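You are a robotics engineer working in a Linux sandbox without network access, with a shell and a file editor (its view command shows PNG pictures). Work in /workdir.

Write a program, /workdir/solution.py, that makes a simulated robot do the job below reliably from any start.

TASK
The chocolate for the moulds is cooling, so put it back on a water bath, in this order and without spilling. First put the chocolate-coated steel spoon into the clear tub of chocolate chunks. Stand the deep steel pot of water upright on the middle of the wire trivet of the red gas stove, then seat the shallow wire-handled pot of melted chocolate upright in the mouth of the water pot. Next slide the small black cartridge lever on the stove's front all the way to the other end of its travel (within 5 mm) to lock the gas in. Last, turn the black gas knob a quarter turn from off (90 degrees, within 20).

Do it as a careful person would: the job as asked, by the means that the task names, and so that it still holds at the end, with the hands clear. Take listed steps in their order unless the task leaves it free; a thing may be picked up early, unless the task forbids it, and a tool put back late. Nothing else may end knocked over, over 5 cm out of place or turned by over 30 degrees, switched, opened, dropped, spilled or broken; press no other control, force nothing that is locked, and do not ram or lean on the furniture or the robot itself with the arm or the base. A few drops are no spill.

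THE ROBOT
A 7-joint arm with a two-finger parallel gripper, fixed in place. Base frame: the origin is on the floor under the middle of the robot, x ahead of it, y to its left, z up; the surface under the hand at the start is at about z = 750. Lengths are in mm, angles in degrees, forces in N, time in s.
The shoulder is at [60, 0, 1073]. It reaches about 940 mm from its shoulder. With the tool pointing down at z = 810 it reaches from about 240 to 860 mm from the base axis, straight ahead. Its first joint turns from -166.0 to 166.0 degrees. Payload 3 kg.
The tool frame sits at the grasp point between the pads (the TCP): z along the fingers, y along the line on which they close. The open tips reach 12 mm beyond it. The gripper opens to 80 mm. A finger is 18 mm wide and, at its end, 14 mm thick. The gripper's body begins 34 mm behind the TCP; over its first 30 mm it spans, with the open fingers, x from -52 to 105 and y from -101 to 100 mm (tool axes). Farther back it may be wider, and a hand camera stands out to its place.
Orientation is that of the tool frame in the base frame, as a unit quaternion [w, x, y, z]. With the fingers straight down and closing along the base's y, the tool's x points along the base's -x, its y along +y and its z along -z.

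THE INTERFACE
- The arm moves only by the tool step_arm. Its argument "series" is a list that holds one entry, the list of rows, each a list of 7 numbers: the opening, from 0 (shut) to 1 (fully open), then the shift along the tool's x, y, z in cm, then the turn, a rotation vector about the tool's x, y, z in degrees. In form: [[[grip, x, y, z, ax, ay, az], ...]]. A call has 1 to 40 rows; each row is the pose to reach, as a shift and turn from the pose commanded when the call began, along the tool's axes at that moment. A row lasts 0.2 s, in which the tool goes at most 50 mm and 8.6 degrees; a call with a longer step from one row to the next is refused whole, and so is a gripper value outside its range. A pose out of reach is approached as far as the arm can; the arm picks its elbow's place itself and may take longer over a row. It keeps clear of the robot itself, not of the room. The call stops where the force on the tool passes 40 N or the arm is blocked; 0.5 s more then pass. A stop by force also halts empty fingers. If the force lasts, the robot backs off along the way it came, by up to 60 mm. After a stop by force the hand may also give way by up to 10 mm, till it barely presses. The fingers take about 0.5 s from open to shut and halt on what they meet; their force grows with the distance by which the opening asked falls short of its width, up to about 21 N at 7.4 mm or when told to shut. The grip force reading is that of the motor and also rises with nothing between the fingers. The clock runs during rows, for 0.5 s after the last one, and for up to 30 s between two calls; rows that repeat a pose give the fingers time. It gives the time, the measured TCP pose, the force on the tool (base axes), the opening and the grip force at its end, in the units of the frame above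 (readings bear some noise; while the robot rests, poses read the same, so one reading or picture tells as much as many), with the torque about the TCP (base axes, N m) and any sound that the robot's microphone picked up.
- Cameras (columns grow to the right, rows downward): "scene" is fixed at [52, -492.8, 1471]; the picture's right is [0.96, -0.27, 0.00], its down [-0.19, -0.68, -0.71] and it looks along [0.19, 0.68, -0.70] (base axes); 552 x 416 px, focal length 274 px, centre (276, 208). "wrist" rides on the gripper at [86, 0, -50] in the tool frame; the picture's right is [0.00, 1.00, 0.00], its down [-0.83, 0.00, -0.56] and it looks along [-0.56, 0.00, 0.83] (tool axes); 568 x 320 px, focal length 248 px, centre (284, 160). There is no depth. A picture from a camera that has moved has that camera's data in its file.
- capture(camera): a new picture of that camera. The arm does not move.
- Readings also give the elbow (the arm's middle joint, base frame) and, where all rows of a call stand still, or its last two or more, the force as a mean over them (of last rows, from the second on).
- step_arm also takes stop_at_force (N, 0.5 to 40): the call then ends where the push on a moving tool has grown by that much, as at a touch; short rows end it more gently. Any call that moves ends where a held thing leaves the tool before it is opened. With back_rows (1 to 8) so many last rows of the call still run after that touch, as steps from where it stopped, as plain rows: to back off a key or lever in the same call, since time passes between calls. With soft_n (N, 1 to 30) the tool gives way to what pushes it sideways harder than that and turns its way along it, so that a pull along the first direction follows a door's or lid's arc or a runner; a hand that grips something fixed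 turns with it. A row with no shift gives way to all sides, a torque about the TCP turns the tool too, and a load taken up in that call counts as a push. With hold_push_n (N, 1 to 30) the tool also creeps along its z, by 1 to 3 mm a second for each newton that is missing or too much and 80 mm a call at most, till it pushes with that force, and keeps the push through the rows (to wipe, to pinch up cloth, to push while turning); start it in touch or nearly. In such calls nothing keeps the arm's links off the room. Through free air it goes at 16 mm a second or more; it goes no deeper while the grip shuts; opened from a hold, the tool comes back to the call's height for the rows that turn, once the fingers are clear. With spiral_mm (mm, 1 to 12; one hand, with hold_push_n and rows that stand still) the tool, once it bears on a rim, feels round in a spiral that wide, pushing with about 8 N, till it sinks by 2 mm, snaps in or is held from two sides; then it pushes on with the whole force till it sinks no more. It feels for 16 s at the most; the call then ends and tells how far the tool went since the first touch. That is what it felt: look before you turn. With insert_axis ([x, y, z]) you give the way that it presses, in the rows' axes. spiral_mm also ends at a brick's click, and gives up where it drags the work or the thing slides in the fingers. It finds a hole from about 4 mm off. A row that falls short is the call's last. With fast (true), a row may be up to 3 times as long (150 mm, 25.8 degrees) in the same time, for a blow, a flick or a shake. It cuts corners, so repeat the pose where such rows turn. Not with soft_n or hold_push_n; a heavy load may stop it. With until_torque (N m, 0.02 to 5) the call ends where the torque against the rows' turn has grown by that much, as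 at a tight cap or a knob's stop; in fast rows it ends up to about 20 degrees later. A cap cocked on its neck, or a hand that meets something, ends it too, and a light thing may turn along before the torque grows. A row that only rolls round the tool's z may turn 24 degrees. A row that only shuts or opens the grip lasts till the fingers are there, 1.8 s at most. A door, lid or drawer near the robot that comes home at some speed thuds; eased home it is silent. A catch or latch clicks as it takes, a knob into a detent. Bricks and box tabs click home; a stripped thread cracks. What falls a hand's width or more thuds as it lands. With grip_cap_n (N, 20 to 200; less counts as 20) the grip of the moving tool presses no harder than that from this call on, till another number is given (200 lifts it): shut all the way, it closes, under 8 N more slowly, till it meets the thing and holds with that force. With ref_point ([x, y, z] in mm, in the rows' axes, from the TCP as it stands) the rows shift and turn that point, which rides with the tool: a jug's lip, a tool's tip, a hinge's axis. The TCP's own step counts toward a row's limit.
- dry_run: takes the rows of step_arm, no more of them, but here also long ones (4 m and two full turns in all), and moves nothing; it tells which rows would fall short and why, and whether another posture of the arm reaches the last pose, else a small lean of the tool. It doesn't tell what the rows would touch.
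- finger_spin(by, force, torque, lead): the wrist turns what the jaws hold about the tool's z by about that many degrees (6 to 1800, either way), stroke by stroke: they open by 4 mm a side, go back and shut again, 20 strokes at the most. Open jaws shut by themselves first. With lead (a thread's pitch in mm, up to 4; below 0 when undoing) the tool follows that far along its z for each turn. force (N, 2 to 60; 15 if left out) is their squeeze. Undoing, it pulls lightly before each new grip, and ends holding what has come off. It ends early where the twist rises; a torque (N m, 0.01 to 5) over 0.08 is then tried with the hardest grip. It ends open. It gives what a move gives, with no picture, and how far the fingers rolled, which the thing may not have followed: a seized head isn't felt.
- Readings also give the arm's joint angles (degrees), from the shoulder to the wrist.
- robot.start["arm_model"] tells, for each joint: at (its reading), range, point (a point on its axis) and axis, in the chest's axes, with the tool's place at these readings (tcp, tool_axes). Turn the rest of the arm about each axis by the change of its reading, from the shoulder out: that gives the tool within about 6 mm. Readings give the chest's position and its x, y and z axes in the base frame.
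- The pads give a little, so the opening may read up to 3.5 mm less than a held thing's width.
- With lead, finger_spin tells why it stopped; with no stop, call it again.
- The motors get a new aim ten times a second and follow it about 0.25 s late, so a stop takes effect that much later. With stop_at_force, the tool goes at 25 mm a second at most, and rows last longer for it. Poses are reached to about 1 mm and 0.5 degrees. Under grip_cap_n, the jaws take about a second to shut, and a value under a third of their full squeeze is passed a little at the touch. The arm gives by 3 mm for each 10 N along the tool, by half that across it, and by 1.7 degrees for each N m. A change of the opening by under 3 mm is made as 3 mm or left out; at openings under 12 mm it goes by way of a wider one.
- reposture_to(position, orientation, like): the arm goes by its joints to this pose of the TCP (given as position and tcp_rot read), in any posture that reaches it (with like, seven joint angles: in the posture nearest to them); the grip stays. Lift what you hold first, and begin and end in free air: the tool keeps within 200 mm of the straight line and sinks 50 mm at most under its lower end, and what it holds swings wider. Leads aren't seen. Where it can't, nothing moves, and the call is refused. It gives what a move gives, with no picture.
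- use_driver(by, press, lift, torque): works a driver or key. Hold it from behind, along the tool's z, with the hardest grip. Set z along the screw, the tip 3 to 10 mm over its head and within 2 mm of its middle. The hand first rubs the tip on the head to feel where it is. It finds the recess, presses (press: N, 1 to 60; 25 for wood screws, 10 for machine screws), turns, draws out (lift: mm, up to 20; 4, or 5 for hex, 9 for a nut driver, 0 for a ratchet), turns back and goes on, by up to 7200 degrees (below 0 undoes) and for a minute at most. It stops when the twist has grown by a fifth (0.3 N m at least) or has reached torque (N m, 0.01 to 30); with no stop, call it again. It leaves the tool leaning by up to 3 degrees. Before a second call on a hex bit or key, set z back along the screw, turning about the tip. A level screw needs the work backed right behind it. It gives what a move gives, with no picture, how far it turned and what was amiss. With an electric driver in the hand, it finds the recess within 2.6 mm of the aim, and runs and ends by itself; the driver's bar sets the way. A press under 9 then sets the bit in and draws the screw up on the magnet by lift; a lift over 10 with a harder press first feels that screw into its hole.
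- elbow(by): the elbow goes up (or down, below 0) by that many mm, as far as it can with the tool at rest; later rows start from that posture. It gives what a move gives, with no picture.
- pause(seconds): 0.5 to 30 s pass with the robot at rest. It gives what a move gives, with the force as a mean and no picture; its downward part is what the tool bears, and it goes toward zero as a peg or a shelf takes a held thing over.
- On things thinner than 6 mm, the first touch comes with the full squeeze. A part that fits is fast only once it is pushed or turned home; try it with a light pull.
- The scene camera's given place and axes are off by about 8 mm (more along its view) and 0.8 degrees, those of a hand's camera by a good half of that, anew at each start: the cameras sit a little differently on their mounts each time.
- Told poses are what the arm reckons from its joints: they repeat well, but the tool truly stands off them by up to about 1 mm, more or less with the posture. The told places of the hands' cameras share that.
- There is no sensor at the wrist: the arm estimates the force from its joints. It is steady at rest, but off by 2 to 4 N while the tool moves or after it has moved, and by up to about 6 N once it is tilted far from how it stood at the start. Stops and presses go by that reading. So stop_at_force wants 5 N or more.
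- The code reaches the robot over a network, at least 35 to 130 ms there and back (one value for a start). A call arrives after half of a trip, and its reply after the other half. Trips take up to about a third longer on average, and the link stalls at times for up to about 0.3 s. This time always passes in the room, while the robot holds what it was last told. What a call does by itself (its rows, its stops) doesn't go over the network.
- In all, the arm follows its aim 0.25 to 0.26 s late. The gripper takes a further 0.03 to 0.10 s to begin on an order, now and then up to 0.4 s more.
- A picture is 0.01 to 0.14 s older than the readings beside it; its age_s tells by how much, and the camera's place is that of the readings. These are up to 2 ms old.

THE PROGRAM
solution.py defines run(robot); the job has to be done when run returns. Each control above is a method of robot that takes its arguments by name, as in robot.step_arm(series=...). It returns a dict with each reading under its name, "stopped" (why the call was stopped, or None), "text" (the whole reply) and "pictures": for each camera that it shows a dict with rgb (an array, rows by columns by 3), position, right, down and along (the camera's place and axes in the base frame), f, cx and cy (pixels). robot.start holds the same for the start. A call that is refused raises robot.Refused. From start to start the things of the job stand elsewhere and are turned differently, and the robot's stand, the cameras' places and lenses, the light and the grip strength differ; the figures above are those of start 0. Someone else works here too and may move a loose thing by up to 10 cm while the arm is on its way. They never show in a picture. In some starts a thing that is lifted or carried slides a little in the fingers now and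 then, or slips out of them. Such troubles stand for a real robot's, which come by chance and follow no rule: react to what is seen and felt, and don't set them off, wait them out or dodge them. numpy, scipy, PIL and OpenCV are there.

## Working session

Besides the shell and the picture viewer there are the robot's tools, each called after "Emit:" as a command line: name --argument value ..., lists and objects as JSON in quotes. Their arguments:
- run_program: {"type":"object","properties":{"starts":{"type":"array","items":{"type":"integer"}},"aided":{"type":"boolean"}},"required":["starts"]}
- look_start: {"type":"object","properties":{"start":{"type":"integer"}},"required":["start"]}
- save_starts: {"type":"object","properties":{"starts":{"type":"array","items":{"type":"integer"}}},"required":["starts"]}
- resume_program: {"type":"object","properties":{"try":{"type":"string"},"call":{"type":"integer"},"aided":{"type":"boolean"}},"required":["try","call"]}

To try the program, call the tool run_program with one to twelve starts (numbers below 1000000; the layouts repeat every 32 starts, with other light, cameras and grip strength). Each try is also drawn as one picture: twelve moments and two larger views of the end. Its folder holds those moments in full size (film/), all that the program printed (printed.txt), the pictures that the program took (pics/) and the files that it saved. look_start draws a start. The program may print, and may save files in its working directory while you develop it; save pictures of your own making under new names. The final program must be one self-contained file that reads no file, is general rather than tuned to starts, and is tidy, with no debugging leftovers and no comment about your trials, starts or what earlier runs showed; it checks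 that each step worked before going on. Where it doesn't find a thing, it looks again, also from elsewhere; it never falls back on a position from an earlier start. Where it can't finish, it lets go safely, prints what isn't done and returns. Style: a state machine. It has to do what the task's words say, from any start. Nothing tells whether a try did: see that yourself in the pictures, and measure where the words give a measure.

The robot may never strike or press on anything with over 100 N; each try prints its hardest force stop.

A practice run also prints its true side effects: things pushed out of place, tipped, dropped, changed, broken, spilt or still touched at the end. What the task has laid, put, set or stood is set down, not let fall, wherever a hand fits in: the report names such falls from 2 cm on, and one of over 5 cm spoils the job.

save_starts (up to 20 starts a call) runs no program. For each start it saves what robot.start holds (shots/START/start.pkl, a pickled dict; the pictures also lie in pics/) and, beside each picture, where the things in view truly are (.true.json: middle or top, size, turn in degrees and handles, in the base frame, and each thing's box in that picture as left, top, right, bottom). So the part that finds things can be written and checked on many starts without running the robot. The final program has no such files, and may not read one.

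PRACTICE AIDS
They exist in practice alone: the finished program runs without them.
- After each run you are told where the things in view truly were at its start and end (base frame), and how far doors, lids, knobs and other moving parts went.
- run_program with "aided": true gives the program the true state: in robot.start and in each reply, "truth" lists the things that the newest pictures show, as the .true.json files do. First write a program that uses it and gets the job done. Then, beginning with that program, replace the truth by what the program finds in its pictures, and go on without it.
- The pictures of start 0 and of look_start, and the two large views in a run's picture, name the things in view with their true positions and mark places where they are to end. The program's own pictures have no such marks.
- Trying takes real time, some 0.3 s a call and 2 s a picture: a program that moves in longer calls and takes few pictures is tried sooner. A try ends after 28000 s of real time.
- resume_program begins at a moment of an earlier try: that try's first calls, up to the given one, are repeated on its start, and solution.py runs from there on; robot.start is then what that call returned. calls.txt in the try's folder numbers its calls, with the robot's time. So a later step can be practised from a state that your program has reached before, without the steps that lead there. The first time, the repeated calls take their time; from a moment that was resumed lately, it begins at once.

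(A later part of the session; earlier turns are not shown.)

View /workdir/runs/017_start2042/film.png

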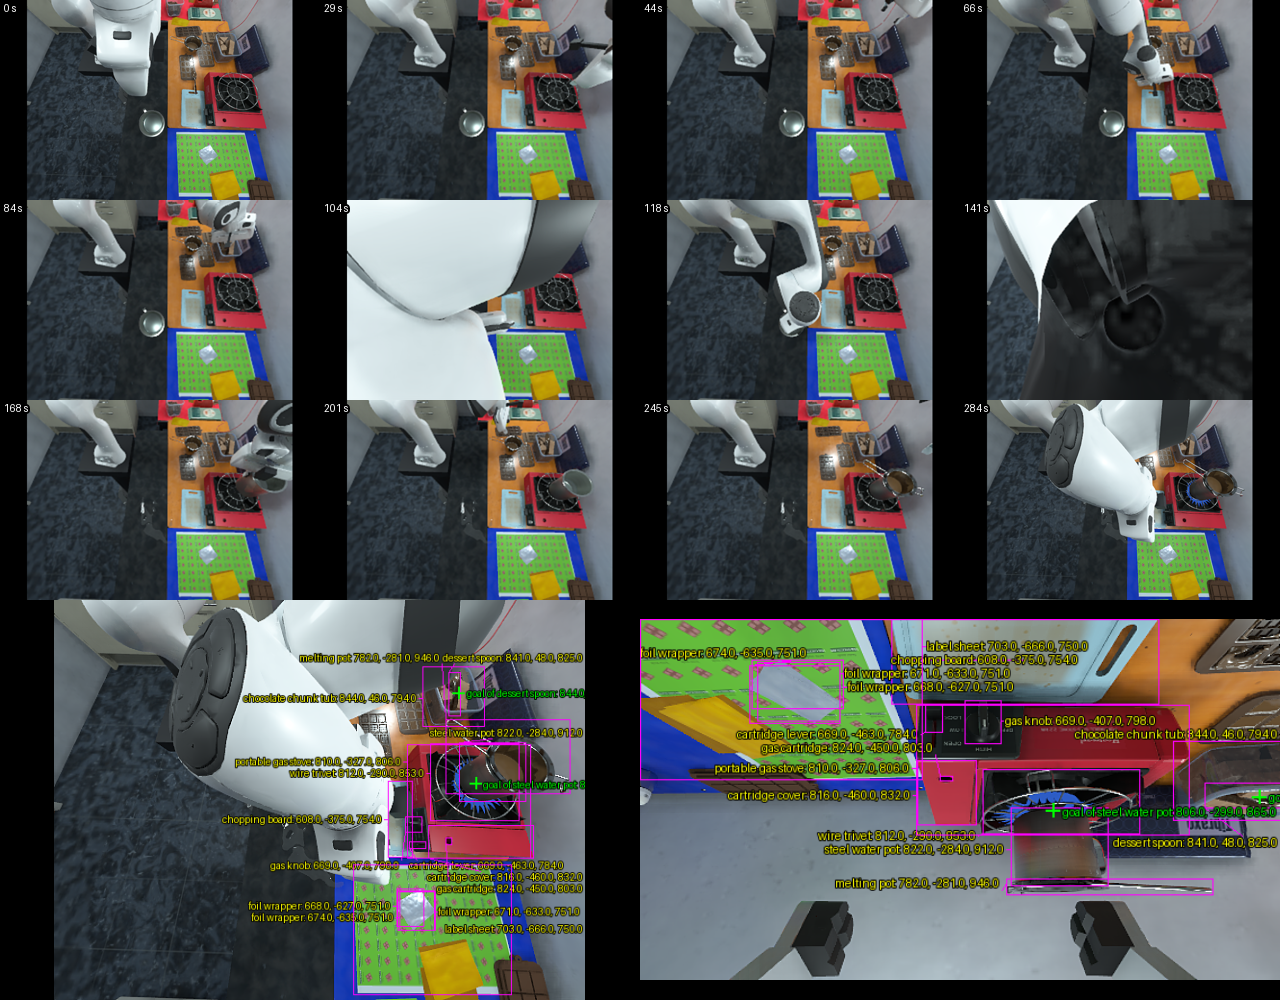

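```bash
cd /workdir && ls && wc -l src/*.py dev/*.py && cat src/a_head.py src/b_vision.py
```

```text
dev
mk.sh
pics
runs
shots
solution.py
src
start0
tmp
tools
   55 src/a_head.py
  301 src/b_vision.py
  121 src/c_arm.py
  397 src/d_job.py
  174 dev/aided.py
   63 dev/core.py
   23 dev/e1.py
   34 dev/e2.py
   33 dev/e3.py
   26 dev/e4.py
   39 dev/e5.py
   18 dev/e6.py
    9 dev/rel.py
   46 dev/wrap.py
 1339 total
"""Put the melted chocolate back on its water bath.

A state machine lays the spoon in the tub, stands the water pot on the trivet,
seats the melting pot in it, locks the cartridge and turns the gas knob.  Things
are found by matching their outlines in wrist pictures that are flattened onto
the plane of each outline.  Lengths are in mm, angles in degrees, forces in N.
"""
from collections import Counter, namedtuple

import cv2
import numpy as np
from scipy.optimize import minimize
from scipy.spatial.transform import Rotation

X, Y, Z = np.eye(3)
TABLE = 750.0
SHOULDER = np.array([60.0, 0.0, 1073.0])
CAMERA = np.array([86.0, 0.0, -50.0])  # the wrist camera, in the tool frame
CAMERA_AXES = np.array([[0, 1, 0], [-0.8269, 0, -0.5625], [-0.5625, 0, 0.8269]])


# ---------------------------------------------------------------- geometry

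def way(angle):
    """The level unit vector at this angle from the base's x."""
    return np.array([np.cos(np.radians(angle)), np.sin(np.radians(angle)), 0.0])


def wrap(angle):
    return (angle + 180) % 360 - 180


def at(point, z):
    return np.array([point[0], point[1], z], float)


def apart(a, b):
    """The level distance between two points."""
    return np.hypot(a[0] - b[0], a[1] - b[1])


def bearing(point):
    return np.degrees(np.arctan2(point[1] - SHOULDER[1], point[0] - SHOULDER[0]))


def turn(axis, angle):
    return Rotation.from_rotvec(axis * np.radians(angle)).as_matrix()


def tool(heading, lean=0.0, toward=None):
    """Fingers down with the camera looking along heading, then tipped by lean."""
    toward = heading if toward is None else toward
    return turn(way(toward - 90), lean) @ turn(Z, heading) @ np.diag([-1.0, 1.0, -1.0])




# ------------------------------------------------- maps of a flattened picture

def edges(rgb):
    """Edge normals with doubled angles; their length is near 1 on any clear edge."""
    field = (slopes(rgb, 0.8) ** 2).mean(2)
    return field / (cv2.dilate(abs(field), np.ones((3, 3))) + 0.025 ** 2)


def faint_edges(rgb, floor=0.025):
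    """Like edges, but averaged over a few cells, so that only steady directions count."""
    squares = slopes(rgb, 0.7) ** 2
    real, imag, power = (cv2.GaussianBlur(part.mean(2), (0, 0), 0.8)
                         for part in (squares.real, squares.imag, abs(squares)))
    return (real + 1j * imag) / (cv2.dilate(power, np.ones((3, 3))) + floor ** 2)


def bold_edges(rgb):
    return faint_edges(rgb, 0.08)


def slopes(rgb, blur):
    tone = cv2.GaussianBlur(np.log(rgb + 25), (0, 0), blur)
    return np.gradient(tone, axis=1) + 1j * np.gradient(tone, axis=0)


def slim(rgb):
    """Near 1 on narrow things that differ from what lies round them."""
    tone = np.clip(100 * np.log(rgb / 25 + 1), 0, 255).astype(np.uint8)
    change = ((tone.astype(np.float32) - cv2.medianBlur(tone, 15)) ** 2).sum(2)
    return change / (change + 45 ** 2)


def brown(rgb):
    r, g, b = cv2.split(cv2.blur(rgb, (3, 3)))
    return (r < 145) & (r > 1.06 * g) & (r < 1.5 * g) & (g > 1.06 * b) & (r < 2.1 * b + 10)


def grey(rgb):
    r, _, b = cv2.split(cv2.blur(rgb, (3, 3)))
    return (r < b + 8) & (b < 1.4 * r + 8)


def red(rgb):
    r, g, b = cv2.split(cv2.blur(rgb, (3, 3)))
    return (r > 1.8 * g) & (r > 1.5 * b) & (b > 0.85 * g)


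# ------------------------------------------------------------------ shapes
# Points in a thing's own plane are complex numbers.

Cue = namedtuple("Cue", "field points weights order")
Found = namedtuple("Found", "place yaw score")


class Shape:
    """The cues of a thing, the verdict that joins their scores, and the score that is enough."""

    def __init__(self, name, height, enough, yaws, cues, verdict=None, cell=1.0):
        self.name, self.height, self.enough, self.yaws = name, height, enough, yaws
        self.cues, self.verdict, self.cell = cues, verdict or outlined, cell


def path(*corners):
    """Points about 1 mm apart on the line through the corners."""
    corners = np.array(corners, complex)
    along = np.r_[0, np.cumsum(abs(np.diff(corners)))]
    return np.interp(np.linspace(0, along[-1], int(along[-1]) + 2), along, corners)


def ring(radius, half=180):
    """A circle, or its arc within half degrees of the x axis."""
    return radius * np.exp(1j * np.radians(np.linspace(-half, half, int(radius * half / 28.6))))


def rounded_box(half, radius):
    arc = np.exp(0.5j * np.pi * np.linspace(0, 1, 12))
    quarter = half - radius * (1 + 1j) + radius * arc
    side = np.r_[quarter, -quarter[::-1].conj()]
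    return path(*side, *-side, side[0])


def mirrored(*lines):
    return [*lines, *(line.conj() for line in lines)]


def wires(*lines):
    """Both edges of 3.4 mm wires along these lines."""
    return [line + side * np.gradient(line) / abs(np.gradient(line))
            for line in lines for side in (1.7j, -1.7j)]


def outline(*lines, field=edges, slant=0.0):
    """A cue: edges run along these lines.  With slant, oblique stretches weigh more."""
    tangents = np.concatenate([np.gradient(line) for line in lines])
    normals = -(tangents / abs(tangents)) ** 2
    return Cue(field, np.concatenate(lines), normals - slant * normals.conj(), 2)


def patch(field, *lines):
    """A cue: the map is set under these lines."""
    return Cue(field, np.concatenate(lines), 1, 0)


def outlined(border, colour=1):
    return border * np.minimum(2 * colour, 1)


def tablike(left, right, end, steel):
    return np.sqrt(np.maximum(left, 0) * np.maximum(right, 0)) * (1 + end) * (1 + 2 * steel) / 6


def spoonlike(handle, bowl, narrow, narrow_beside, coated, brown_beside):
    """A slim handle and an oval bowl of chocolate, and not the border of a mould."""
    form = np.cbrt(np.prod(np.maximum([handle, bowl, narrow - narrow_beside], 0), axis=0))
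    return form * np.minimum(1.3 * coated, 1) * (1 - 0.6 * brown_beside)


ANY_YAW = range(-180, 180, 4)
BOWL = path(-26.5, -25 + 6j, -21 + 11.5j, -14 + 16j, -4 + 18.5j, 6 + 17.5j, 16 + 13.5j, 24 + 7j, 28)
SPOON = Shape("spoon", TABLE + 16, 0.22, range(-180, 180, 3), [
    outline(*mirrored(path(-80 + 4.5j, -72 + 5j, -45 + 4j, -15 + 2.3j, 5 + 1.6j, 31 + 2j)),
            field=bold_edges),
    outline(*mirrored(60 + BOWL), field=faint_edges, slant=0.67),
    patch(slim, *mirrored(path(-82 + 2j, -72 + 4j, -45 + 3j, -15 + 1.5j, 5 + 1j, 31 + 1j))),
    patch(slim, *mirrored(path(-82 + 13j, 25 + 9j), path(-92, -104))),
    patch(brown, *mirrored(60 + 0.7 * BOWL)),
    patch(brown, *mirrored(path(-80 + 14j, 10 + 10j)))], spoonlike, cell=2.0)
TUB = Shape("tub", TABLE + 87, 0.3, range(0, 180, 4), [
    outline(rounded_box(94.5 + 69j, 27), rounded_box(89.5 + 63j, 22)),
    patch(brown, ring(25))])
WATER_POT = Shape("water pot", TABLE + 94, 0.4, [0], [
    outline(ring(64.3), ring(56.5)), patch(grey, ring(40))])
STRAP = Shape("water pot's handle", TABLE + 85, 0.0, ANY_YAW, [
    outline(path(70 + 7j, 84 + 7j)), outline(path(70 - 7j, 84 - 7j)),
    outline(path(86 + 5j, 86 - 5j)), patch(grey, path(72, 82))], tablike)
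MELTING_POT = Shape("melting pot", TABLE + 56, 0.26, ANY_YAW, [
    outline(ring(64.5), ring(52.5),
            *wires(*mirrored(path(66 + 16j, 122 + 12.5j, 160 + 13j), path(-66 + 14j, -90 + 14j)))),
    patch(brown, ring(40))])
HELD_RIM = Shape("melting pot's rim", TABLE + 56, 0.4, ANY_YAW, [
    outline(ring(53.5, 110), ring(55, 110), field=faint_edges)])
TRIVET = Shape("trivet", TABLE + 113, 0.28, [0], [
    outline(*wires(ring(20), ring(56), ring(104.5)))])
STOVE = Shape("stove", TABLE + 84, 0.28, range(-60, 61, 3), [  # x points to its back
    outline(path(-127 + 156j, -127 - 156j, 127 - 156j, 127 + 156j, -127 + 156j),
            path(-127 - 89j, 127 - 89j), path(-108 + 115j, -108 - 72j), -79 - 125j + ring(9)),
    patch(red, path(-100 - 105j, 110 - 105j), path(-110 + 142j, 110 + 142j))])
PANEL = Shape("control panel", TABLE + 48, 0.35, [0], [  # from the front, about the knob's axis
    outline(path(-51 - 34j, -39.5 + 33j), path(-30 + 38j, 68 + 38j), path(74 + 30j, 74 - 34j),
            path(-50 - 34j, 72 - 34j), path(53.3 + 22j, 53.3 - 19j), path(58.3 + 22j, 58.3 - 19j))],
    cell=0.5)


# ------------------------------------------------------------------ vision

def project(picture, points):
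    """Pixel indices of points that are given in the camera's own axes."""
    depth = np.maximum(points[..., 2:], 1.0)
    pixels = points[..., :2] / depth * picture["f"] + [picture["cx"], picture["cy"]] - 0.5
    return pixels.astype(np.float32)


def sample(image, pixels):
    return cv2.remap(image, np.atleast_2d(pixels[..., 0]), np.atleast_2d(pixels[..., 1]),
                     cv2.INTER_LINEAR)


class Mount:
    """The wrist camera's true place and colour cast, told by its view of the open fingers."""

    PAD_EDGES = (  # from, to, and the way to the brighter side
        ((9, 48.6, 8), (9, 48.7, -5), (0, 1, 0)), ((8, 47.6, -6), (-8, 48.1, -5.4), (0, 1, 0)),
        ((9, 47.5, 9.1), (9, 41.5, 9.1), (0, 0, 1)), ((-9, 47, -5.4), (-9, 41.5, -5.4), (-1, 0, 0)))

    def __init__(self, pictures):
        self.picture = pictures[0]
        mean = np.mean([picture["rgb"] for picture in pictures], 0).astype(np.float32)
        tone = np.log(mean.mean(2) + 20)
        edge = np.concatenate([np.linspace(a, b, 12) for a, b, _ in self.PAD_EDGES])
        outward = np.repeat([0.5 * np.array(side) for _, _, side in self.PAD_EDGES], 12, 0)
        light, dark = (np.r_[p, p * [1, -1, 1]] for p in (edge + outward, edge - outward))

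        def misfit(shift, image):
            step = sample(image, self.pixels(light, shift)) - sample(image, self.pixels(dark, shift))
            return -np.tanh(step).mean(-1)

        shifts = np.mgrid[-14:15, -14:15, -21:22:3].reshape(3, -1, 1).transpose(1, 2, 0)
        rough = shifts[misfit(shifts, cv2.GaussianBlur(tone, (0, 0), 2)).argmin(), 0]
        sharp = cv2.GaussianBlur(tone, (0, 0), 1)
        fit = minimize(lambda shift: misfit(shift, sharp)[0], rough, method="Nelder-Mead",
                       options={"initial_simplex": rough + np.r_[[[0, 0, 0]], np.eye(3)]})
        self.shift, self.contrast = fit.x, -fit.fun
        plates = np.array([(9, y, z) for y in (-51, 51) for z in range(-4, 8)])
        white = sample(mean, self.pixels(plates, self.shift))[0].mean(0)
        self.gain = np.float32(white.mean() / white * [0.93, 1.02, 1.05] * 90 / mean[:220].mean())

    def pixels(self, points, shift):
        return project(self.picture, (points - CAMERA) @ CAMERA_AXES.T - shift)

    def free(self, gap):
        """A mask of the pixels that the fingers leave free."""
        mask = np.ones(self.picture["rgb"].shape[:2], np.float32)
        for side in (1, -1):
            for block in (((-1, 11), (15, 11), (-1, -7), (15, -7)),
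                          ((6, -5), (17, -5), (16, -36), (30, -36))):
                corners = [(x, side * (gap / 2 + y), z) for x in (-11, 11) for y, z in block]
                outline = self.pixels(np.array(corners), self.shift).astype(np.int32)
                cv2.fillConvexPoly(mask, cv2.convexHull(outline), 0)
        return mask


class View:
    """A wrist picture, corrected for the camera's mount."""

    def __init__(self, picture, gap, mount):
        self.picture = picture
        self.axes = np.array([picture["right"], picture["down"], picture["along"]])
        self.eye = picture["position"] + mount.shift @ self.axes
        self.rgb = picture["rgb"] * mount.gain
        self.free = mount.free(gap)

    def colours(self, points):
        """The colours seen at points of the room, and which of the points are in sight."""
        pixels = project(self.picture, (points - self.eye) @ self.axes.T)
        return sample(self.rgb, pixels), sample(self.free, pixels) > 0.99


def correlate(field, points, weights, margin):
    """The mean of field times weights at the points, for every shift within the margin."""
    stencil = np.zeros((2 * margin + 1,) * 2, np.complex64)
    cells = tuple(np.round(part).astype(int) + margin for part in (points.imag, points.real))
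    np.add.at(stencil, cells, weights / len(points))
    parts = (np.real, np.imag) if np.iscomplexobj(field) else (np.real,)
    return sum(cv2.matchTemplate(np.float32(part(field)), np.float32(part(stencil)), cv2.TM_CCORR)
               for part in parts)


def match(views, shape, origin, reach, yaws, cell, plane=(X, Y)):
    """The best pose of the shape within reach of the origin, on a grid with this cell."""
    margin = int(max(abs(cue.points).max() for cue in shape.cues) / cell) + 2
    span = int(reach / cell) + margin
    steps = np.arange(-span, span + 1) * cell
    grid = origin + steps[None, :, None] * plane[0] + steps[:, None, None] * plane[1]
    maps, count = {cue.field: 0 for cue in shape.cues}, 0
    for view in views:
        rgb, seen = view.colours(grid)
        seen = cv2.erode(seen.astype(np.uint8), np.ones((5, 5)))
        maps, count = {field: maps[field] + seen * field(rgb) for field in maps}, count + seen
    maps = {field: maps[field] / np.maximum(count, 1) for field in maps}
    best = Found(origin, 0.0, 0.0)
    for yaw in yaws:
        spin = np.exp(1j * np.radians(yaw))
        score = shape.verdict(*(
            correlate(maps[cue.field], cue.points * spin / cell, cue.weights * spin ** cue.order, margin)
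            for cue in shape.cues))
        row, column = np.unravel_index(score.argmax(), score.shape)
        if score[row, column] > best.score:
            best = Found(grid[row + margin, column + margin], float(yaw), score[row, column])
    return best


def refine(views, shape, guess):
    """The shape's pose close to the guess, or None if it does not fit there."""
    yaws = guess.yaw + (np.arange(-4, 4.1, 0.5) if len(shape.yaws) > 1 else np.zeros(1))
    found = match(views, shape, guess.place, 8, yaws, shape.cell)
    return found if found.score >= shape.enough else None


def find(views, shape, near, reach):
    """Search roughly, then finely, at the height of near."""
    return refine(views, shape, match(views, shape, near, reach, shape.yaws, 2.0))


def change(before, after, points):
    """The share of these points that look otherwise in a second view from the same pose."""
    (old, old_seen), (new, new_seen) = before.colours(points), after.colours(points)
    seen = old_seen & new_seen
    ratio = cv2.GaussianBlur(np.log((new + 25) / (old + 25)).mean(2), (0, 0), 1.5)[seen]
    return np.mean(abs(ratio - np.median(ratio)) > 0.2) if seen.any() else 0.0


class Panel(namedtuple("Panel", "view axis back right")):
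    """A view of the stove's controls, with the place of the knob's axis and the stove's axes."""

    def point(self, right, up, out=0.0):
        return self.axis + np.multiply.outer(right, self.right) + np.multiply.outer(up, Z) - out * self.back

    def locked(self):
        """The lever is down if its red slot shows at the top and is hidden at the bottom."""
        rgb = self.view.colours(self.point(56, np.array([np.arange(15, 22), np.arange(-18, -11)])))[0]
        top, bottom = ((rgb[..., 0] - rgb[..., 1]) / (rgb.sum(2) + 10)).mean(1)
        return top > 0.3 > bottom

    def knob_angle(self):
        """How far the white mark on the knob's ridge is turned from OFF."""
        angles = np.arange(-90, 270, 3)
        marks = -np.exp(-1j * np.radians(angles))[:, None] * path(11, 17)
        rgb = self.view.colours(self.point(marks.real, marks.imag, 24.5))[0]
        return angles[rgb.min(2).mean(1).argmax()]
```

```bash
cd /workdir && cat src/c_arm.py
```

```text
# --------------------------------------------------------------------- arm

WRIST = 207.0  # from the TCP back to the wrist's centre
REACH = 695.0  # the longest stretch that leaves the elbow well bent
CLEAR = TABLE + 265  # a TCP height at which the empty hand passes over everything


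class Setback(Exception):
    """A step has not worked."""


def stretch(position, rotation):
    """How far upper arm and forearm have to span for this pose."""
    span = position - WRIST * rotation[:, 2] - SHOULDER
    along = span @ rotation[:, 2]
    return np.hypot(along, np.linalg.norm(span - along * rotation[:, 2]) - 88)


def tucked(position, rotation):
    """The position, drawn toward the robot until it is within reach."""
    return position - max(stretch(position, rotation) - REACH, 0) * 1.1 * way(bearing(position))


def viewpoint(target, distance, heading, lean):
    """A pose that points the camera at the target, more obliquely if that is far away."""
    for lean in range(lean, 31, 2):
        rotation = tool(heading, lean)
        position = target - rotation @ (CAMERA + distance * CAMERA_AXES[2])
        if stretch(position, rotation) < REACH:
            break
    return tucked(position, rotation), rotation


def split(position, rotation):
    """An orientation as a tilt and a heading that suits the range of the last joint."""
    axis = np.cross(-Z, rotation[:, 2])
    sine = np.linalg.norm(axis)
    tilt = axis * np.arctan2(sine, -rotation[2, 2]) / max(sine, 1e-9)
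    ahead = -Rotation.from_rotvec(-tilt).apply(rotation[:, 0])
    middle = bearing(position - WRIST * rotation[:, 2]) + 45
    return tilt, middle + wrap(np.degrees(np.arctan2(ahead[1], ahead[0])) - middle)


class Arm:
    """Smooth moves and guarded moves to poses of the base frame."""

    def __init__(self, robot):
        self.robot = robot
        self.read(robot.start)
        self.opening = self.gap

    def read(self, reply):
        w, *xyz = reply["tcp_rot"]
        self.position = np.array(reply["position"], float)
        self.rotation = Rotation.from_quat([*xyz, w]).as_matrix()
        self.gap = reply["finger_gap"]

    def send(self, poses, **guard):
        """Run one row to each pose.  True if the guard ended them."""
        rows = [[float(value) for value in (
            min(self.opening / 80, 1), *(position - self.position) @ self.rotation / 10,
            *np.degrees(Rotation.from_matrix(self.rotation.T @ rotation).as_rotvec()))]
            for position, rotation in poses]
        try:
            reply = self.robot.step_arm(series=[rows], **guard)
        except self.robot.Refused as refusal:
            raise Setback(f"a move was refused: {refusal}") from refusal
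        self.read(reply)
        if reply["stopped"] and not guard:
            raise Setback(f"a move was stopped: {reply['stopped']}")
        return bool(reply["stopped"])

    def move(self, position, rotation=None, pace=45):
        """Glide to a pose in rows of at most pace mm."""
        rotation = self.rotation if rotation is None else rotation
        for allowed in (3, 8):
            self.glide(position, rotation, pace)
            twist = np.degrees(Rotation.from_matrix(self.rotation.T @ rotation).magnitude())
            if max(np.linalg.norm(self.position - position), twist) < allowed:
                return
        raise Setback("a pose is out of reach")

    def glide(self, position, rotation, pace):
        start, (tilt, heading) = self.position, split(self.position, self.rotation)
        last_tilt, last_heading = split(position, rotation)
        angle = 1.1 * np.hypot(last_heading - heading, np.degrees(np.linalg.norm(last_tilt - tilt)))
        count = np.pi / 2 * max(np.linalg.norm(position - start) / pace, angle / min(pace / 5, 7.5), 1)
        calls = int(max(count / 40, angle / 165)) + 1
        ease = (1 - np.cos(np.linspace(0, np.pi, int(count / calls) + 2)[1:])) / 2
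        for call in range(calls):
            self.send([(start + share * (position - start),
                        Rotation.from_rotvec(tilt + share * (last_tilt - tilt)).as_matrix()
                        @ tool(heading + share * (last_heading - heading)))
                       for share in (call + ease) / calls])

    def rise(self, level, pace=45):
        if self.position[2] < level - 5:
            self.move(tucked(at(self.position, level), self.rotation), pace=pace)

    def travel(self, position, rotation, level=CLEAR, pace=45):
        """Move to a pose; any long way is covered no lower than level."""
        if apart(position, self.position) > 150:
            self.rise(level, pace)
            if position[2] < level - 5:
                self.move(tucked(at(position, level), rotation), rotation, pace)
        self.move(position, rotation, pace)

    def feel(self, position, force, pace=3):
        """Go straight toward the position, as far as a touch.  True if there was one."""
        count = min(int(np.linalg.norm(position - self.position) / pace) + 1, 40)
        steps = np.linspace(self.position, position, count + 1)[1:]
        return self.send([(step, self.rotation) for step in steps], stop_at_force=force)

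    def jaws(self, opening):
        self.opening = opening
        self.send([(self.position, self.rotation)] * 5)

    def picture(self):
        return self.robot.capture(camera="wrist")["pictures"]["wrist"]
```

```bash
cd /workdir && cat src/d_job.py; cat dev/wrap.py; cat mk.sh
```

```text
# ------------------------------------------------------------------ grasps

Grasp = namedtuple("Grasp", "shape position rotation opening widths level")

EMPTY = 0.8  # shut fingers that read less than this hold nothing
ON_TRIVET = TRIVET.height + 96  # the height of the water pot's rim when it stands there
SEATED = ON_TRIVET + 10  # and that of the melting pot's rim in it
BULK = {STOVE: (127, 156), TUB: (95, 69), WATER_POT: (65, 65), MELTING_POT: (65, 65)}  # half sizes
PALM = np.array([(x, y, -34) for x in (-31, 0, 31) for y in range(-99, 100, 9)]
                + [(100, y, -46) for y in (-25, 25)])


def room(position, rotation, seen):
    """The least distance from the hand's body to the bulky things."""
    points, distances = position + PALM @ rotation.T, []
    for shape, half in BULK.items():
        local = (points - seen[shape].place) @ turn(Z, seen[shape].yaw)
        distances.append(np.c_[abs(local[:, :2]) - half, local[:, 2]].max(1).min())
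    return min(distances)


def spoon_grasp(spoon, seen):
    """Pinch the handle near its neck, leaning aside no more than the neighbours demand."""
    grasps = []
    for lean in (0, 14, -14, 28, -28):
        rotation = tool(spoon.yaw, lean, spoon.yaw - 90)
        tip = 12 * -rotation[2, 2] + 27 * abs(rotation[2, 1])  # how far the lower finger hangs
        position = at(spoon.place - 20 * way(spoon.yaw) - 3 * rotation[:, 2], TABLE + 1.2 + tip)
        grasps.append(Grasp(SPOON, position, rotation, 26, (EMPTY, 13), TABLE + 195))
    return max(grasps, key=lambda grasp: min(room(grasp.position, grasp.rotation, seen), 10))


def spoon_release(tub):
    """The pose that lays the spoon aslant on the chunks, with the hand clear of the far side."""
    across = bearing(tub.place) + (tub.yaw - bearing(tub.place)) % 180
    heading = across - 28
    position = tub.place - 3 * way(across - 90) - 19 * way(heading) + 11 * Z
    for extra in range(0, 21, 2):
        rotation = turn(way(bearing(position) - 90), extra) @ tool(heading, 28, heading - 90)
        if stretch(position + 20 * Z, rotation) < REACH:
            break
    return position, rotation


def water_pot_grasp(pot):
    """Pinch the wall a quarter turn from the handle, on the side that is easier to reach."""
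    side = min((pot.yaw + 90, pot.yaw - 90),
               key=lambda angle: abs(apart(pot.place + 57.5 * way(angle), SHOULDER) - 520))
    heading = min((side + 90, side - 90), key=lambda angle: abs(wrap(angle - bearing(pot.place))))
    return Grasp(WATER_POT, pot.place + 57.5 * way(side) - 20 * Z, tool(heading), 44, (2.5, 9),
                 max(ON_TRIVET, pot.place[2]) + 20)


def melting_pot_grasp(pot):
    """Pinch both wires of the handle close to the rim."""
    rotation = tool(pot.yaw, 36, pot.yaw + 180)
    position = pot.place + 81.5 * way(pot.yaw) + 2 * rotation[:, 2]
    return Grasp(MELTING_POT, position, rotation, 62, (30, 41), SEATED + 76)


# --------------------------------------------------------------------- job

class Job:
    """What is known of the room, and the work of each state."""

    def __init__(self, robot):
        self.arm = Arm(robot)
        self.mount = None
        self.seen = {}  # the last known pose of each shape
        self.grasp = None  # how the thing in the hand was taken
        self.rounds = 0
        self.tub_view = None  # the pose and the view of the last look into the tub

    # ---- looking

    def look(self):
        return View(self.arm.picture(), self.arm.gap, self.mount)

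    def go(self, position, rotation):
        """Travel, gently and at the carrying height if something is held."""
        if self.grasp:
            self.arm.travel(position, rotation, self.grasp.level, 22)
            self.check_grip()
        else:
            self.arm.travel(position, rotation)

    def look_round(self, *shapes):
        """Search the whole table from above, each time from other places."""
        swing, pictures = (0, 12, -12)[self.rounds % 3], []
        self.rounds += 1
        if not self.grasp:
            self.arm.opening = 80
        for angle, radius, lean in ((15, 290, -10), (-35, 290, -10),
                                    (-25, 500, -6), (0, 500, -6), (25, 500, -6)):
            self.go(at(SHOULDER + radius * way(angle + swing), TABLE + 400), tool(angle + swing, lean))
            pictures.append(self.arm.picture())
        if not self.seen:
            self.mount = Mount(pictures)
        views = [View(picture, self.arm.gap, self.mount) for picture in pictures]
        for shape in shapes:
            self.seen[shape] = match(views, shape, np.array([600, 0, shape.height]), 650, shape.yaws, 2.0)

    def inspect(self, shape, near):
        """Look for a thing near a place from two sides, and from a third if it is not right there."""
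        views = []
        if not self.grasp:
            self.arm.opening = 80
        for swing in (-22, 22, 0):
            pose = viewpoint(near, 250, bearing(near) + swing, -16)
            self.go(*pose)
            views.append(self.look())
            found = find(views, shape, near, 130) if len(views) > 1 else None
            if found and apart(found.place, near) < 15:
                break
        if found and shape is WATER_POT:
            found = found._replace(yaw=match(views, STRAP, found.place - 9 * Z, 2, STRAP.yaws, 1.0).yaw)
        if found and shape is TUB:
            self.tub_view = pose, views[-1]
        if found:
            self.seen[shape] = found
        return found

    def locate(self, shape):
        """Find a thing where it was last seen, or else anywhere on the table."""
        if not self.inspect(shape, self.seen[shape].place):
            self.look_round(shape)
            if not self.inspect(shape, self.seen[shape].place):
                raise Setback(f"the {shape.name} is not to be seen")
        return self.seen[shape]

    def approach(self, shape, hover):
        """Hover over a thing and make sure from there that it has not been moved."""
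        for _ in range(3):
            known = self.seen[shape]
            self.go(*hover(known))
            found = refine([self.look()], shape, known)
            if found and apart(found.place, known.place) < 7:
                self.seen[shape] = found
                return found
            self.locate(shape)
        raise Setback(f"the {shape.name} is not where it seemed to be")

    # ---- handling

    def check_grip(self):
        if self.arm.gap < EMPTY:
            raise Setback(f"the {self.grasp.shape.name} has slipped out")

    def take(self, grasp):
        arm, name = self.arm, grasp.shape.name
        arm.opening = grasp.opening
        arm.move(grasp.position + 65 * Z, grasp.rotation, 25)
        self.lower(grasp.position, 8, 9, name)
        arm.jaws(0)
        if not grasp.widths[0] < arm.gap < grasp.widths[1]:
            raise Setback(f"the fingers missed the {name}")
        self.grasp = grasp
        arm.move(arm.position + 30 * Z, pace=6)
        arm.rise(grasp.level, 18)
        self.check_grip()

    def lower(self, position, force, slack, name):
        """Feel down to the position; a touch more than slack above it is a setback."""
        for _ in range(2):
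            touched = self.arm.feel(position, force)
            if self.grasp:
                self.check_grip()
            if self.arm.position[2] < position[2] + slack:
                return touched
            self.arm.move(self.arm.position + 8 * Z)
        raise Setback(f"something is in the way of the {name}")

    def set_down(self, position):
        """Lower the pot in the hand until it stands, which it should near this TCP position."""
        name = self.grasp.shape.name
        if not self.lower(position - 10 * Z, 6, 28, name):
            raise Setback(f"there is nothing under the {name}")
        self.let_go()

    def let_go(self):
        self.arm.jaws(14 if self.grasp.shape is SPOON else self.grasp.opening)
        self.grasp = None
        self.arm.rise(self.arm.position[2] + 65, 12)

    def recover(self):
        """After a setback: put back what is held, and bring the hand clear."""
        arm, grasp = self.arm, self.grasp
        if grasp:
            arm.jaws(0)
        if grasp and arm.gap > EMPTY:
            if apart(arm.position, grasp.position) > 5:
                arm.rise(grasp.level, 18)
                self.go(grasp.position + 40 * Z, grasp.rotation)
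            arm.feel(grasp.position - 5 * Z, 6)
            self.let_go()
        else:
            if grasp:
                below = at(arm.position, grasp.shape.height)
                self.seen[grasp.shape] = self.seen[grasp.shape]._replace(place=below)
            self.grasp = None
            arm.jaws(min(arm.gap + 20, 80))
            arm.move(tucked(arm.position - 40 * arm.rotation[:, 2], arm.rotation), pace=12)
        arm.rise(CLEAR)

    # ---- states

    def survey(self):
        self.seen = {}
        self.look_round(STOVE, TRIVET, TUB, SPOON, MELTING_POT, WATER_POT)
        if self.mount.contrast < 0.15:
            raise Setback("the camera could not be set by the fingers")
        self.locate(STOVE)
        self.locate(TUB)

    def take_spoon(self):
        self.locate(SPOON)
        spoon = self.approach(SPOON, lambda spoon: viewpoint(spoon.place, 205, spoon.yaw, -16))
        grasp = spoon_grasp(spoon, self.seen)
        if room(grasp.position, grasp.rotation, self.seen) < -5:
            raise Setback("there is no room for the hand at the spoon")
        self.take(grasp)

    def lay_spoon(self):
        def hover(tub):
            position, rotation = spoon_release(tub)
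            return tucked(position + 100 * Z + 30 * rotation[:, 0], rotation), rotation

        position, rotation = spoon_release(self.approach(TUB, hover))
        self.arm.move(position + 40 * Z, rotation, 20)
        self.lower(position - 6 * Z, 5, 21, SPOON.name)
        self.seen[SPOON] = self.seen[SPOON]._replace(place=at(position, SPOON.height))
        self.let_go()

    def check_spoon(self):
        """The spoon is in if the inside of the tub looks otherwise than before."""
        (pose, before), tub = self.tub_view, self.seen[TUB]
        self.arm.opening = 80
        self.go(*pose)
        after = self.look()
        inside = np.mgrid[-80:81, -55:56, -15:-14].reshape(3, 161, 111).T @ turn(Z, tub.yaw).T
        if change(before, after, tub.place + inside) < 0.04:
            raise Setback("the spoon is not in the tub")

    def take_water_pot(self):
        if self.seen[WATER_POT].place[2] < TRIVET.height:
            self.locate(TRIVET)
        self.locate(WATER_POT)
        pot = self.approach(WATER_POT, lambda pot: viewpoint(pot.place, 170, bearing(pot.place), 0))
        self.take(water_pot_grasp(pot))

    def stand_water_pot(self):
        """Set it down with the hand on its near side; the lean makes up for the grip's give."""
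        middle, grasp = self.seen[TRIVET].place, self.grasp
        away = bearing(middle)
        side = np.sign((grasp.position - self.seen[WATER_POT].place) @ grasp.rotation[:, 1])
        position = at(middle - 54 * way(away), ON_TRIVET - 20)
        self.go(position + 40 * Z, tool(away + 90 * side, 4, away))
        self.set_down(position)

    def check_water_pot(self):
        middle = at(self.seen[TRIVET].place, ON_TRIVET)
        pot = self.inspect(WATER_POT, middle)
        if not pot or apart(pot.place, middle) > 12:
            raise Setback("the water pot is not on the middle of the trivet")

    def take_melting_pot(self):
        def hover(pot):
            grasp = melting_pot_grasp(pot)
            return grasp.position + 100 * Z, grasp.rotation

        self.locate(MELTING_POT)
        self.take(melting_pot_grasp(self.approach(MELTING_POT, hover)))

    def seat_melting_pot(self):
        """Seat it with its handle away from the controls, after a look at how it hangs."""
        seat = Found(at(self.seen[WATER_POT].place, SEATED), self.seen[STOVE].yaw + 151, 0)
        usual = melting_pot_grasp(seat)
        self.go(at(usual.position, usual.level), usual.rotation)
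        view, expected = self.look(), self.arm.position + seat.place - usual.position
        rim = max((match([view], HELD_RIM, expected - sag * Z, 16, [seat.yaw], 1.0)
                   for sag in range(-8, 21, 2)), key=lambda found: found.score)
        if rim.score < HELD_RIM.enough:
            raise Setback("the melting pot hangs askew in the fingers")
        position = at(self.arm.position + seat.place - rim.place, usual.position[2])
        self.arm.move(at(position, usual.level), usual.rotation, 10)
        self.set_down(position)

    def spot_melting_pot(self):
        if not self.inspect(MELTING_POT, at(self.seen[WATER_POT].place, SEATED)):
            raise Setback("the melting pot is not on the water pot")

    def check_melting_pot(self):
        if apart(self.seen[MELTING_POT].place, self.seen[WATER_POT].place) > 10:
            raise Setback("the melting pot does not sit in the mouth of the water pot")

    def face_panel(self):
        """Look at the stove's front, and note where the knob's axis meets it."""
        for _ in range(2):
            stove = self.seen[STOVE]
            back, right = way(stove.yaw), way(stove.yaw - 90)
            guess = at(stove.place - 135.5 * back + 79 * right, PANEL.height)
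            self.arm.opening = 80
            self.go(guess - 70 * back + 28 * right + 58 * Z, tool(stove.yaw, 35))
            view = self.look()
            found = match([view], PANEL, guess, 12, PANEL.yaws, PANEL.cell, (right, Z))
            if found.score >= PANEL.enough:
                return Panel(view, at(found.place, PANEL.height), back, right)
            self.arm.rise(CLEAR)
            self.locate(STOVE)
        raise Setback("the control panel is not to be seen")

    def lock_cartridge(self):
        """Press the lever down with the shut fingers."""
        arm, panel = self.arm, self.face_panel()
        if panel.locked():
            return
        arm.jaws(0)
        arm.move(panel.point(56, 52, 20), pace=15)
        arm.feel(panel.point(56, 9, 20), 14, 4)
        arm.feel(panel.point(56, 2, 20), 8, 1)
        arm.move(panel.point(56, 50, 24), pace=15)
        if not self.face_panel().locked():
            raise Setback("the lever is not at the end of its travel")

    def turn_knob(self):
        """Sweep the knob's ridge round with the right finger, then pinch it upright."""
        arm, panel, opening = self.arm, self.face_panel(), 56
        if not panel.locked():
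            raise Setback("the lever has not stayed down")
        if abs(panel.knob_angle() - 90) < 10:
            return
        sweep = (13 + 4.5j) * np.exp(-1j * np.radians(np.arange(0, 81, 8))) - opening / 2 + 15j
        stroke = [panel.point(tip.real, tip.imag, 27) for tip in (*(sweep[0] + [10j, 5j]), *sweep)]
        arm.opening = opening
        arm.move(stroke[0] + 10 * Z, pace=15)
        if arm.send([(point, arm.rotation) for point in stroke], stop_at_force=15):
            raise Setback("the knob does not turn")
        arm.move(panel.point(0, 2, 27), pace=5)
        arm.jaws(0)
        arm.jaws(40)
        arm.move(panel.point(0, 40, 60), pace=15)
        if abs(self.face_panel().knob_angle() - 90) > 12:
            raise Setback("the knob is not at a quarter turn")

    def withdraw(self):
        self.arm.move(self.arm.position - 100 * way(self.seen[STOVE].yaw) + 150 * Z)


# ----------------------------------------------------------- state machine

GOALS = ("the spoon in the tub", "the water pot on the trivet", "the melting pot in the water pot",
         "the cartridge locked", "the gas knob turned", "the hand drawn back")
State = namedtuple("State", "done on_success on_setback")  # done: how many goals are reached
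STATES = {
    Job.survey: State(0, Job.take_spoon, Job.survey),
    Job.take_spoon: State(0, Job.lay_spoon, Job.take_spoon),
    Job.lay_spoon: State(0, Job.check_spoon, Job.check_spoon),
    Job.check_spoon: State(0, Job.take_water_pot, Job.take_spoon),
    Job.take_water_pot: State(1, Job.stand_water_pot, Job.take_water_pot),
    Job.stand_water_pot: State(1, Job.check_water_pot, Job.check_water_pot),
    Job.check_water_pot: State(1, Job.take_melting_pot, Job.take_water_pot),
    Job.take_melting_pot: State(2, Job.seat_melting_pot, Job.take_melting_pot),
    Job.seat_melting_pot: State(2, Job.spot_melting_pot, Job.spot_melting_pot),
    Job.spot_melting_pot: State(2, Job.check_melting_pot, Job.check_water_pot),
    Job.check_melting_pot: State(2, Job.lock_cartridge, Job.take_melting_pot),
    Job.lock_cartridge: State(3, Job.turn_knob, Job.lock_cartridge),
    Job.turn_knob: State(4, Job.withdraw, Job.lock_cartridge),
    Job.withdraw: State(5, None, None),
}
MOST_VISITS = 5


def run(robot):
    job, state, visits = Job(robot), Job.survey, Counter()
    while state and visits[state] < MOST_VISITS:
        visits[state] += 1
        try:
            state(job)
            state = STATES[state].on_success
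        except Setback as setback:
            print(f"{state.__name__}: {setback}")
            if not recovered(job):
                break
            state = STATES[state].on_setback
    print(f"Not done: {', '.join(GOALS[STATES[state].done:])}." if state else "Done.")


def recovered(job):
    for _ in range(3):
        try:
            job.recover()
            return True
        except Setback as setback:
            print(f"recover: {setback}")
    return False


# ======================= development wrapper =======================
import pickle, time, builtins
def _log(*a):
    with open('log.txt','a') as f: builtins.print(' '.join(map(str,a)).replace('.0,',',').replace('.0]',']').replace(', ',','),file=f)
_T={}; _N=[0]; _J=[None]; _ST=['']
_KEY={'spoon':'dessert spoon','tub':'chocolate chunk tub','water pot':'steel water pot','melting pot':'melting pot'}
class _Robot:
    def __init__(s,r): s.r=r; s.start=r.start; s.Refused=r.Refused; s.note(r.start); s.last=r.start
    def note(s,r):
        for t in r.get('truth') or []:
            n=t['name']; o=_T.get(n); g=_J[0] and _J[0].grasp
            if o and n in _KEY.values() and not(g and _KEY[g.shape.name]==n) and np.linalg.norm(np.subtract(t['centre'],o['centre']))>12 and _ST[0][:3] not in('lay','sta','sea'):
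                _log('MOVED',n,o['centre'],o['yaw'],'->',t['centre'],t['yaw'])
            _T[n]=t
    def step_arm(s,series,**kw):
        r=s.r.step_arm(series=series,**kw); s.note(r); s.last=r; g=_J[0].grasp; o=g and _T.get(_KEY[g.shape.name])
        _log('  step',len(series[0]),kw.get('stop_at_force',''),'t',r['clock'],r['position'],'f',r['contact_force'],'gap',r['finger_gap'],'q',[round(x) for x in r['joint angles']],(r['stopped'] or '')[:70],o and (o['centre'],o['yaw'],o['tilt']) or '')
        return r
    def capture(s,camera):
        r=s.r.capture(camera=camera); s.note(r); _N[0]+=1; a=_J[0].arm
        pickle.dump(dict(pic=r['pictures']['wrist'],T=dict(_T),p=a.position,R=a.rotation,gap=a.gap),open(f'v_{_N[0]:02d}_{_ST[0]}.pkl','wb'))
        _log('  pic',_N[0]); return r
def _spy(name):
    f=globals()[name]
    def g(*a,**k):
        r=f(*a,**k)
        if name=='match':
            if (a[5]!=2.0 or a[1] is SPOON or a[3]>200) and (a[1] is not HELD_RIM or r.score>.55): _log('    match',a[1].name,len(a[0]),'reach',a[3],r.place.round(1).tolist(),r.yaw,'%.2f'%r.score)
        else: _log('   ',name,np.round(r,3))
        return r
    globals()[name]=g
for _n in('match','change','room'): _spy(_n)
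def _wrap_state(f):
    def g(job):
        _J[0]=job; _ST[0]=f.__name__; _log('==',f.__name__)
        try: return f(job)
        except Setback as e: _log('SETBACK',e); raise
    g.__name__=f.__name__; return g
_W={f:_wrap_state(f) for f in STATES}; _W[None]=None
STATES={_W[f]:State(s.done,_W[s.on_success],_W[s.on_setback]) for f,s in STATES.items()}
Job.survey=_W[Job.survey]
_run=run
def run(robot):
    _run(_Robot(robot))
#!/bin/bash
cat "$@" > /workdir/solution.py
```

```bash
cd /workdir && ls runs | tail -12 && grep -n -A22 "== take_water_pot" runs/017_start2042/log.txt | cut -c1-230 | head -90
```

```text
013_start715
013_start816
013_start917
014_start2001
015_start2001
016_start2001
017_start2026
017_start2027
017_start2042
017_start2043
017_start2044
017_start2045
67:== take_water_pot
68-  step 2  t 92.9 [811,22.3,1014.7] f [-0.8,-0.1,-0.1] gap 80.0 q [3,46,-1,57,-2,81,-23]  
69-  step 16  t 96.8 [775.9,-265.3,1017.7] f [-1,0.7,0.2] gap 80.0 q [-12,44,-14,62,10,73,20]  
70-  pic 15
71-  step 11  t 99.7 [760.1,-306.2,1017.8] f [-1.2,1.7,0] gap 80.0 q [-20,44,-7,62,6,73,-26]  
72-  pic 16
73-    match trivet 2 reach 8 [813,-301,863] 0.0 0.49
74-  step 19  t 104.3 [362.1,-471.8,1015.5] f [-1.8,1.4,1.7] gap 80.0 q [-34,15,-28,107,12,75,13]  
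75-  step 2  t 105.3 [362.6,-473,1009.2] f [-1.1,-0.2,1.2] gap 80.0 q [-34,16,-28,107,13,75,13]  
76-  pic 17
77-  step 11  t 108.2 [356,-476.8,1009.9] f [-0.8,0.4,1] gap 80.0 q [-34,16,-24,106,0,74,-23]  
78-  pic 18
79-    match water pot 2 reach 8 [365,-480,844] 0.0 0.49
80-    match water pot's handle 2 reach 2 [364,-478,835] 124.0 0.29
81-  step 7  t 111.2 [359.8,-471.1,935.1] f [-0.1,0.1,1.1] gap 80.0 q [-33,13,-25,124,8,44,-5]  
82-  pic 19
83-    match water pot 1 reach 8 [363,-479,844] 124.0 0.55
84-  step 5  t 112.9 [410.6,-446.6,888.6] f [-0.5,1.1,0.7] gap 44.1 q [-31,20,-21,123,11,39,-4]  
85-  step 22 8 t 118.0 [410.9,-447.3,824.4] f [-0.2,1,0.9] gap 44.1 q [-33,28,-18,122,16,32,-7]  
86-  step 5  t 119.8 [410.3,-447.7,825.7] f [-2.7,2.2,3.9] gap 4.9 q [-32,28,-19,123,14,32,-5]  
87-  step 8  t 122.0 [410.8,-447.4,854] f [-1.2,0.3,-4.9] gap 4.3 q [-32,24,-20,123,14,35,-6]  ([357,-462,823],35,4)
88-  step 11  t 123.7 [410.5,-447.8,925.3] f [-0.4,0.4,-1] gap 0.0 q [-30,16,-23,123,8,43,-2] stopped in row 7: the held thing left the tool; the commanded pose is  ([401,-433,797],34,0)
89-SETBACK a move was stopped: stopped in row 7: the held thing left the tool; the commanded pose is now the measured one
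--
94:== take_water_pot
95-  step 15  t 133.8 [774.4,-263.2,1019.4] f [-0.9,-0.4,0.3] gap 79.8 q [-14,45,-10,60,7,76,21]  
96-  pic 20
97-  step 11  t 136.7 [758.4,-301.3,1019.4] f [-1,0.6,0.2] gap 79.8 q [-21,45,-4,59,3,77,-25]  
98-  pic 21
99-    match trivet 2 reach 8 [813,-301,863] 0.0 0.47
100-  step 18  t 141.1 [408.4,-440.4,1015.1] f [-0.5,-0.5,1.1] gap 79.8 q [-33,15,-22,106,11,75,14]  
101-  step 2  t 142.1 [408.7,-438.6,1009.2] f [-2,0.6,1.7] gap 79.8 q [-33,15,-22,107,11,75,14]  
102-  pic 22
103-  step 11  t 145.1 [402,-442.4,1009.3] f [-1.3,0.3,-0.1] gap 79.8 q [-33,14,-19,107,-1,74,-22]  
104-  pic 23
105-    match water pot 2 reach 8 [412.7,-450.6,844] 0.0 0.49
106-    match water pot's handle 2 reach 2 [410.7,-449.6,835] 124.0 0.30
107-  step 7  t 147.9 [406.5,-443.4,935] f [-1.5,0.3,0.3] gap 79.8 q [-33,14,-20,124,6,44,-4]  
108-  pic 24
109-    match water pot 1 reach 8 [410.7,-449.6,844] 124.0 0.58
110-  step 5  t 149.6 [363,-481.7,889.5] f [0.7,0.2,0.7] gap 43.8 q [-37,20,-20,123,11,39,-9]  
111-  step 22 8 t 154.6 [363.6,-481.9,823.7] f [-0.3,0,0.3] gap 43.8 q [-40,28,-18,122,16,32,-12]  
112-  step 5  t 156.4 [364.2,-481.5,825.3] f [-0.8,1.9,3.6] gap 4.9 q [-41,28,-17,122,17,32,-14]  
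113-  step 8  t 158.7 [364.3,-482.1,853.4] f [-1.3,0.1,-4.3] gap 4.3 q [-38,24,-19,123,13,35,-10]  ([399,-437,823],33,4)
114-  step 11  t 161.5 [363.7,-481.4,979] f [-0.3,0.5,-4.8] gap 4.3 q [-35,11,-23,120,5,50,-5]  ([398,-436,948],33,4)
115-== stand_water_pot
116-  step 32  t 168.5 [761.3,-279.8,981.3] f [-0.8,0.7,-4.7] gap 4.3 q [-10,42,-17,73,13,63,83]  ([820,-282,955],-22,0)
```

```bash
cd /workdir && ls runs/014_start2026 | head -30; head -12 runs/014_start2026/log.txt | cut -c1-230; head -8 runs/014_start2026/calls.txt | cut -c1-300
```

```text
ls: cannot access 'runs/014_start2026': No such file or directory
head: cannot open 'runs/014_start2026/log.txt' for reading: No such file or directory
head: cannot open 'runs/014_start2026/calls.txt' for reading: No such file or directory
```

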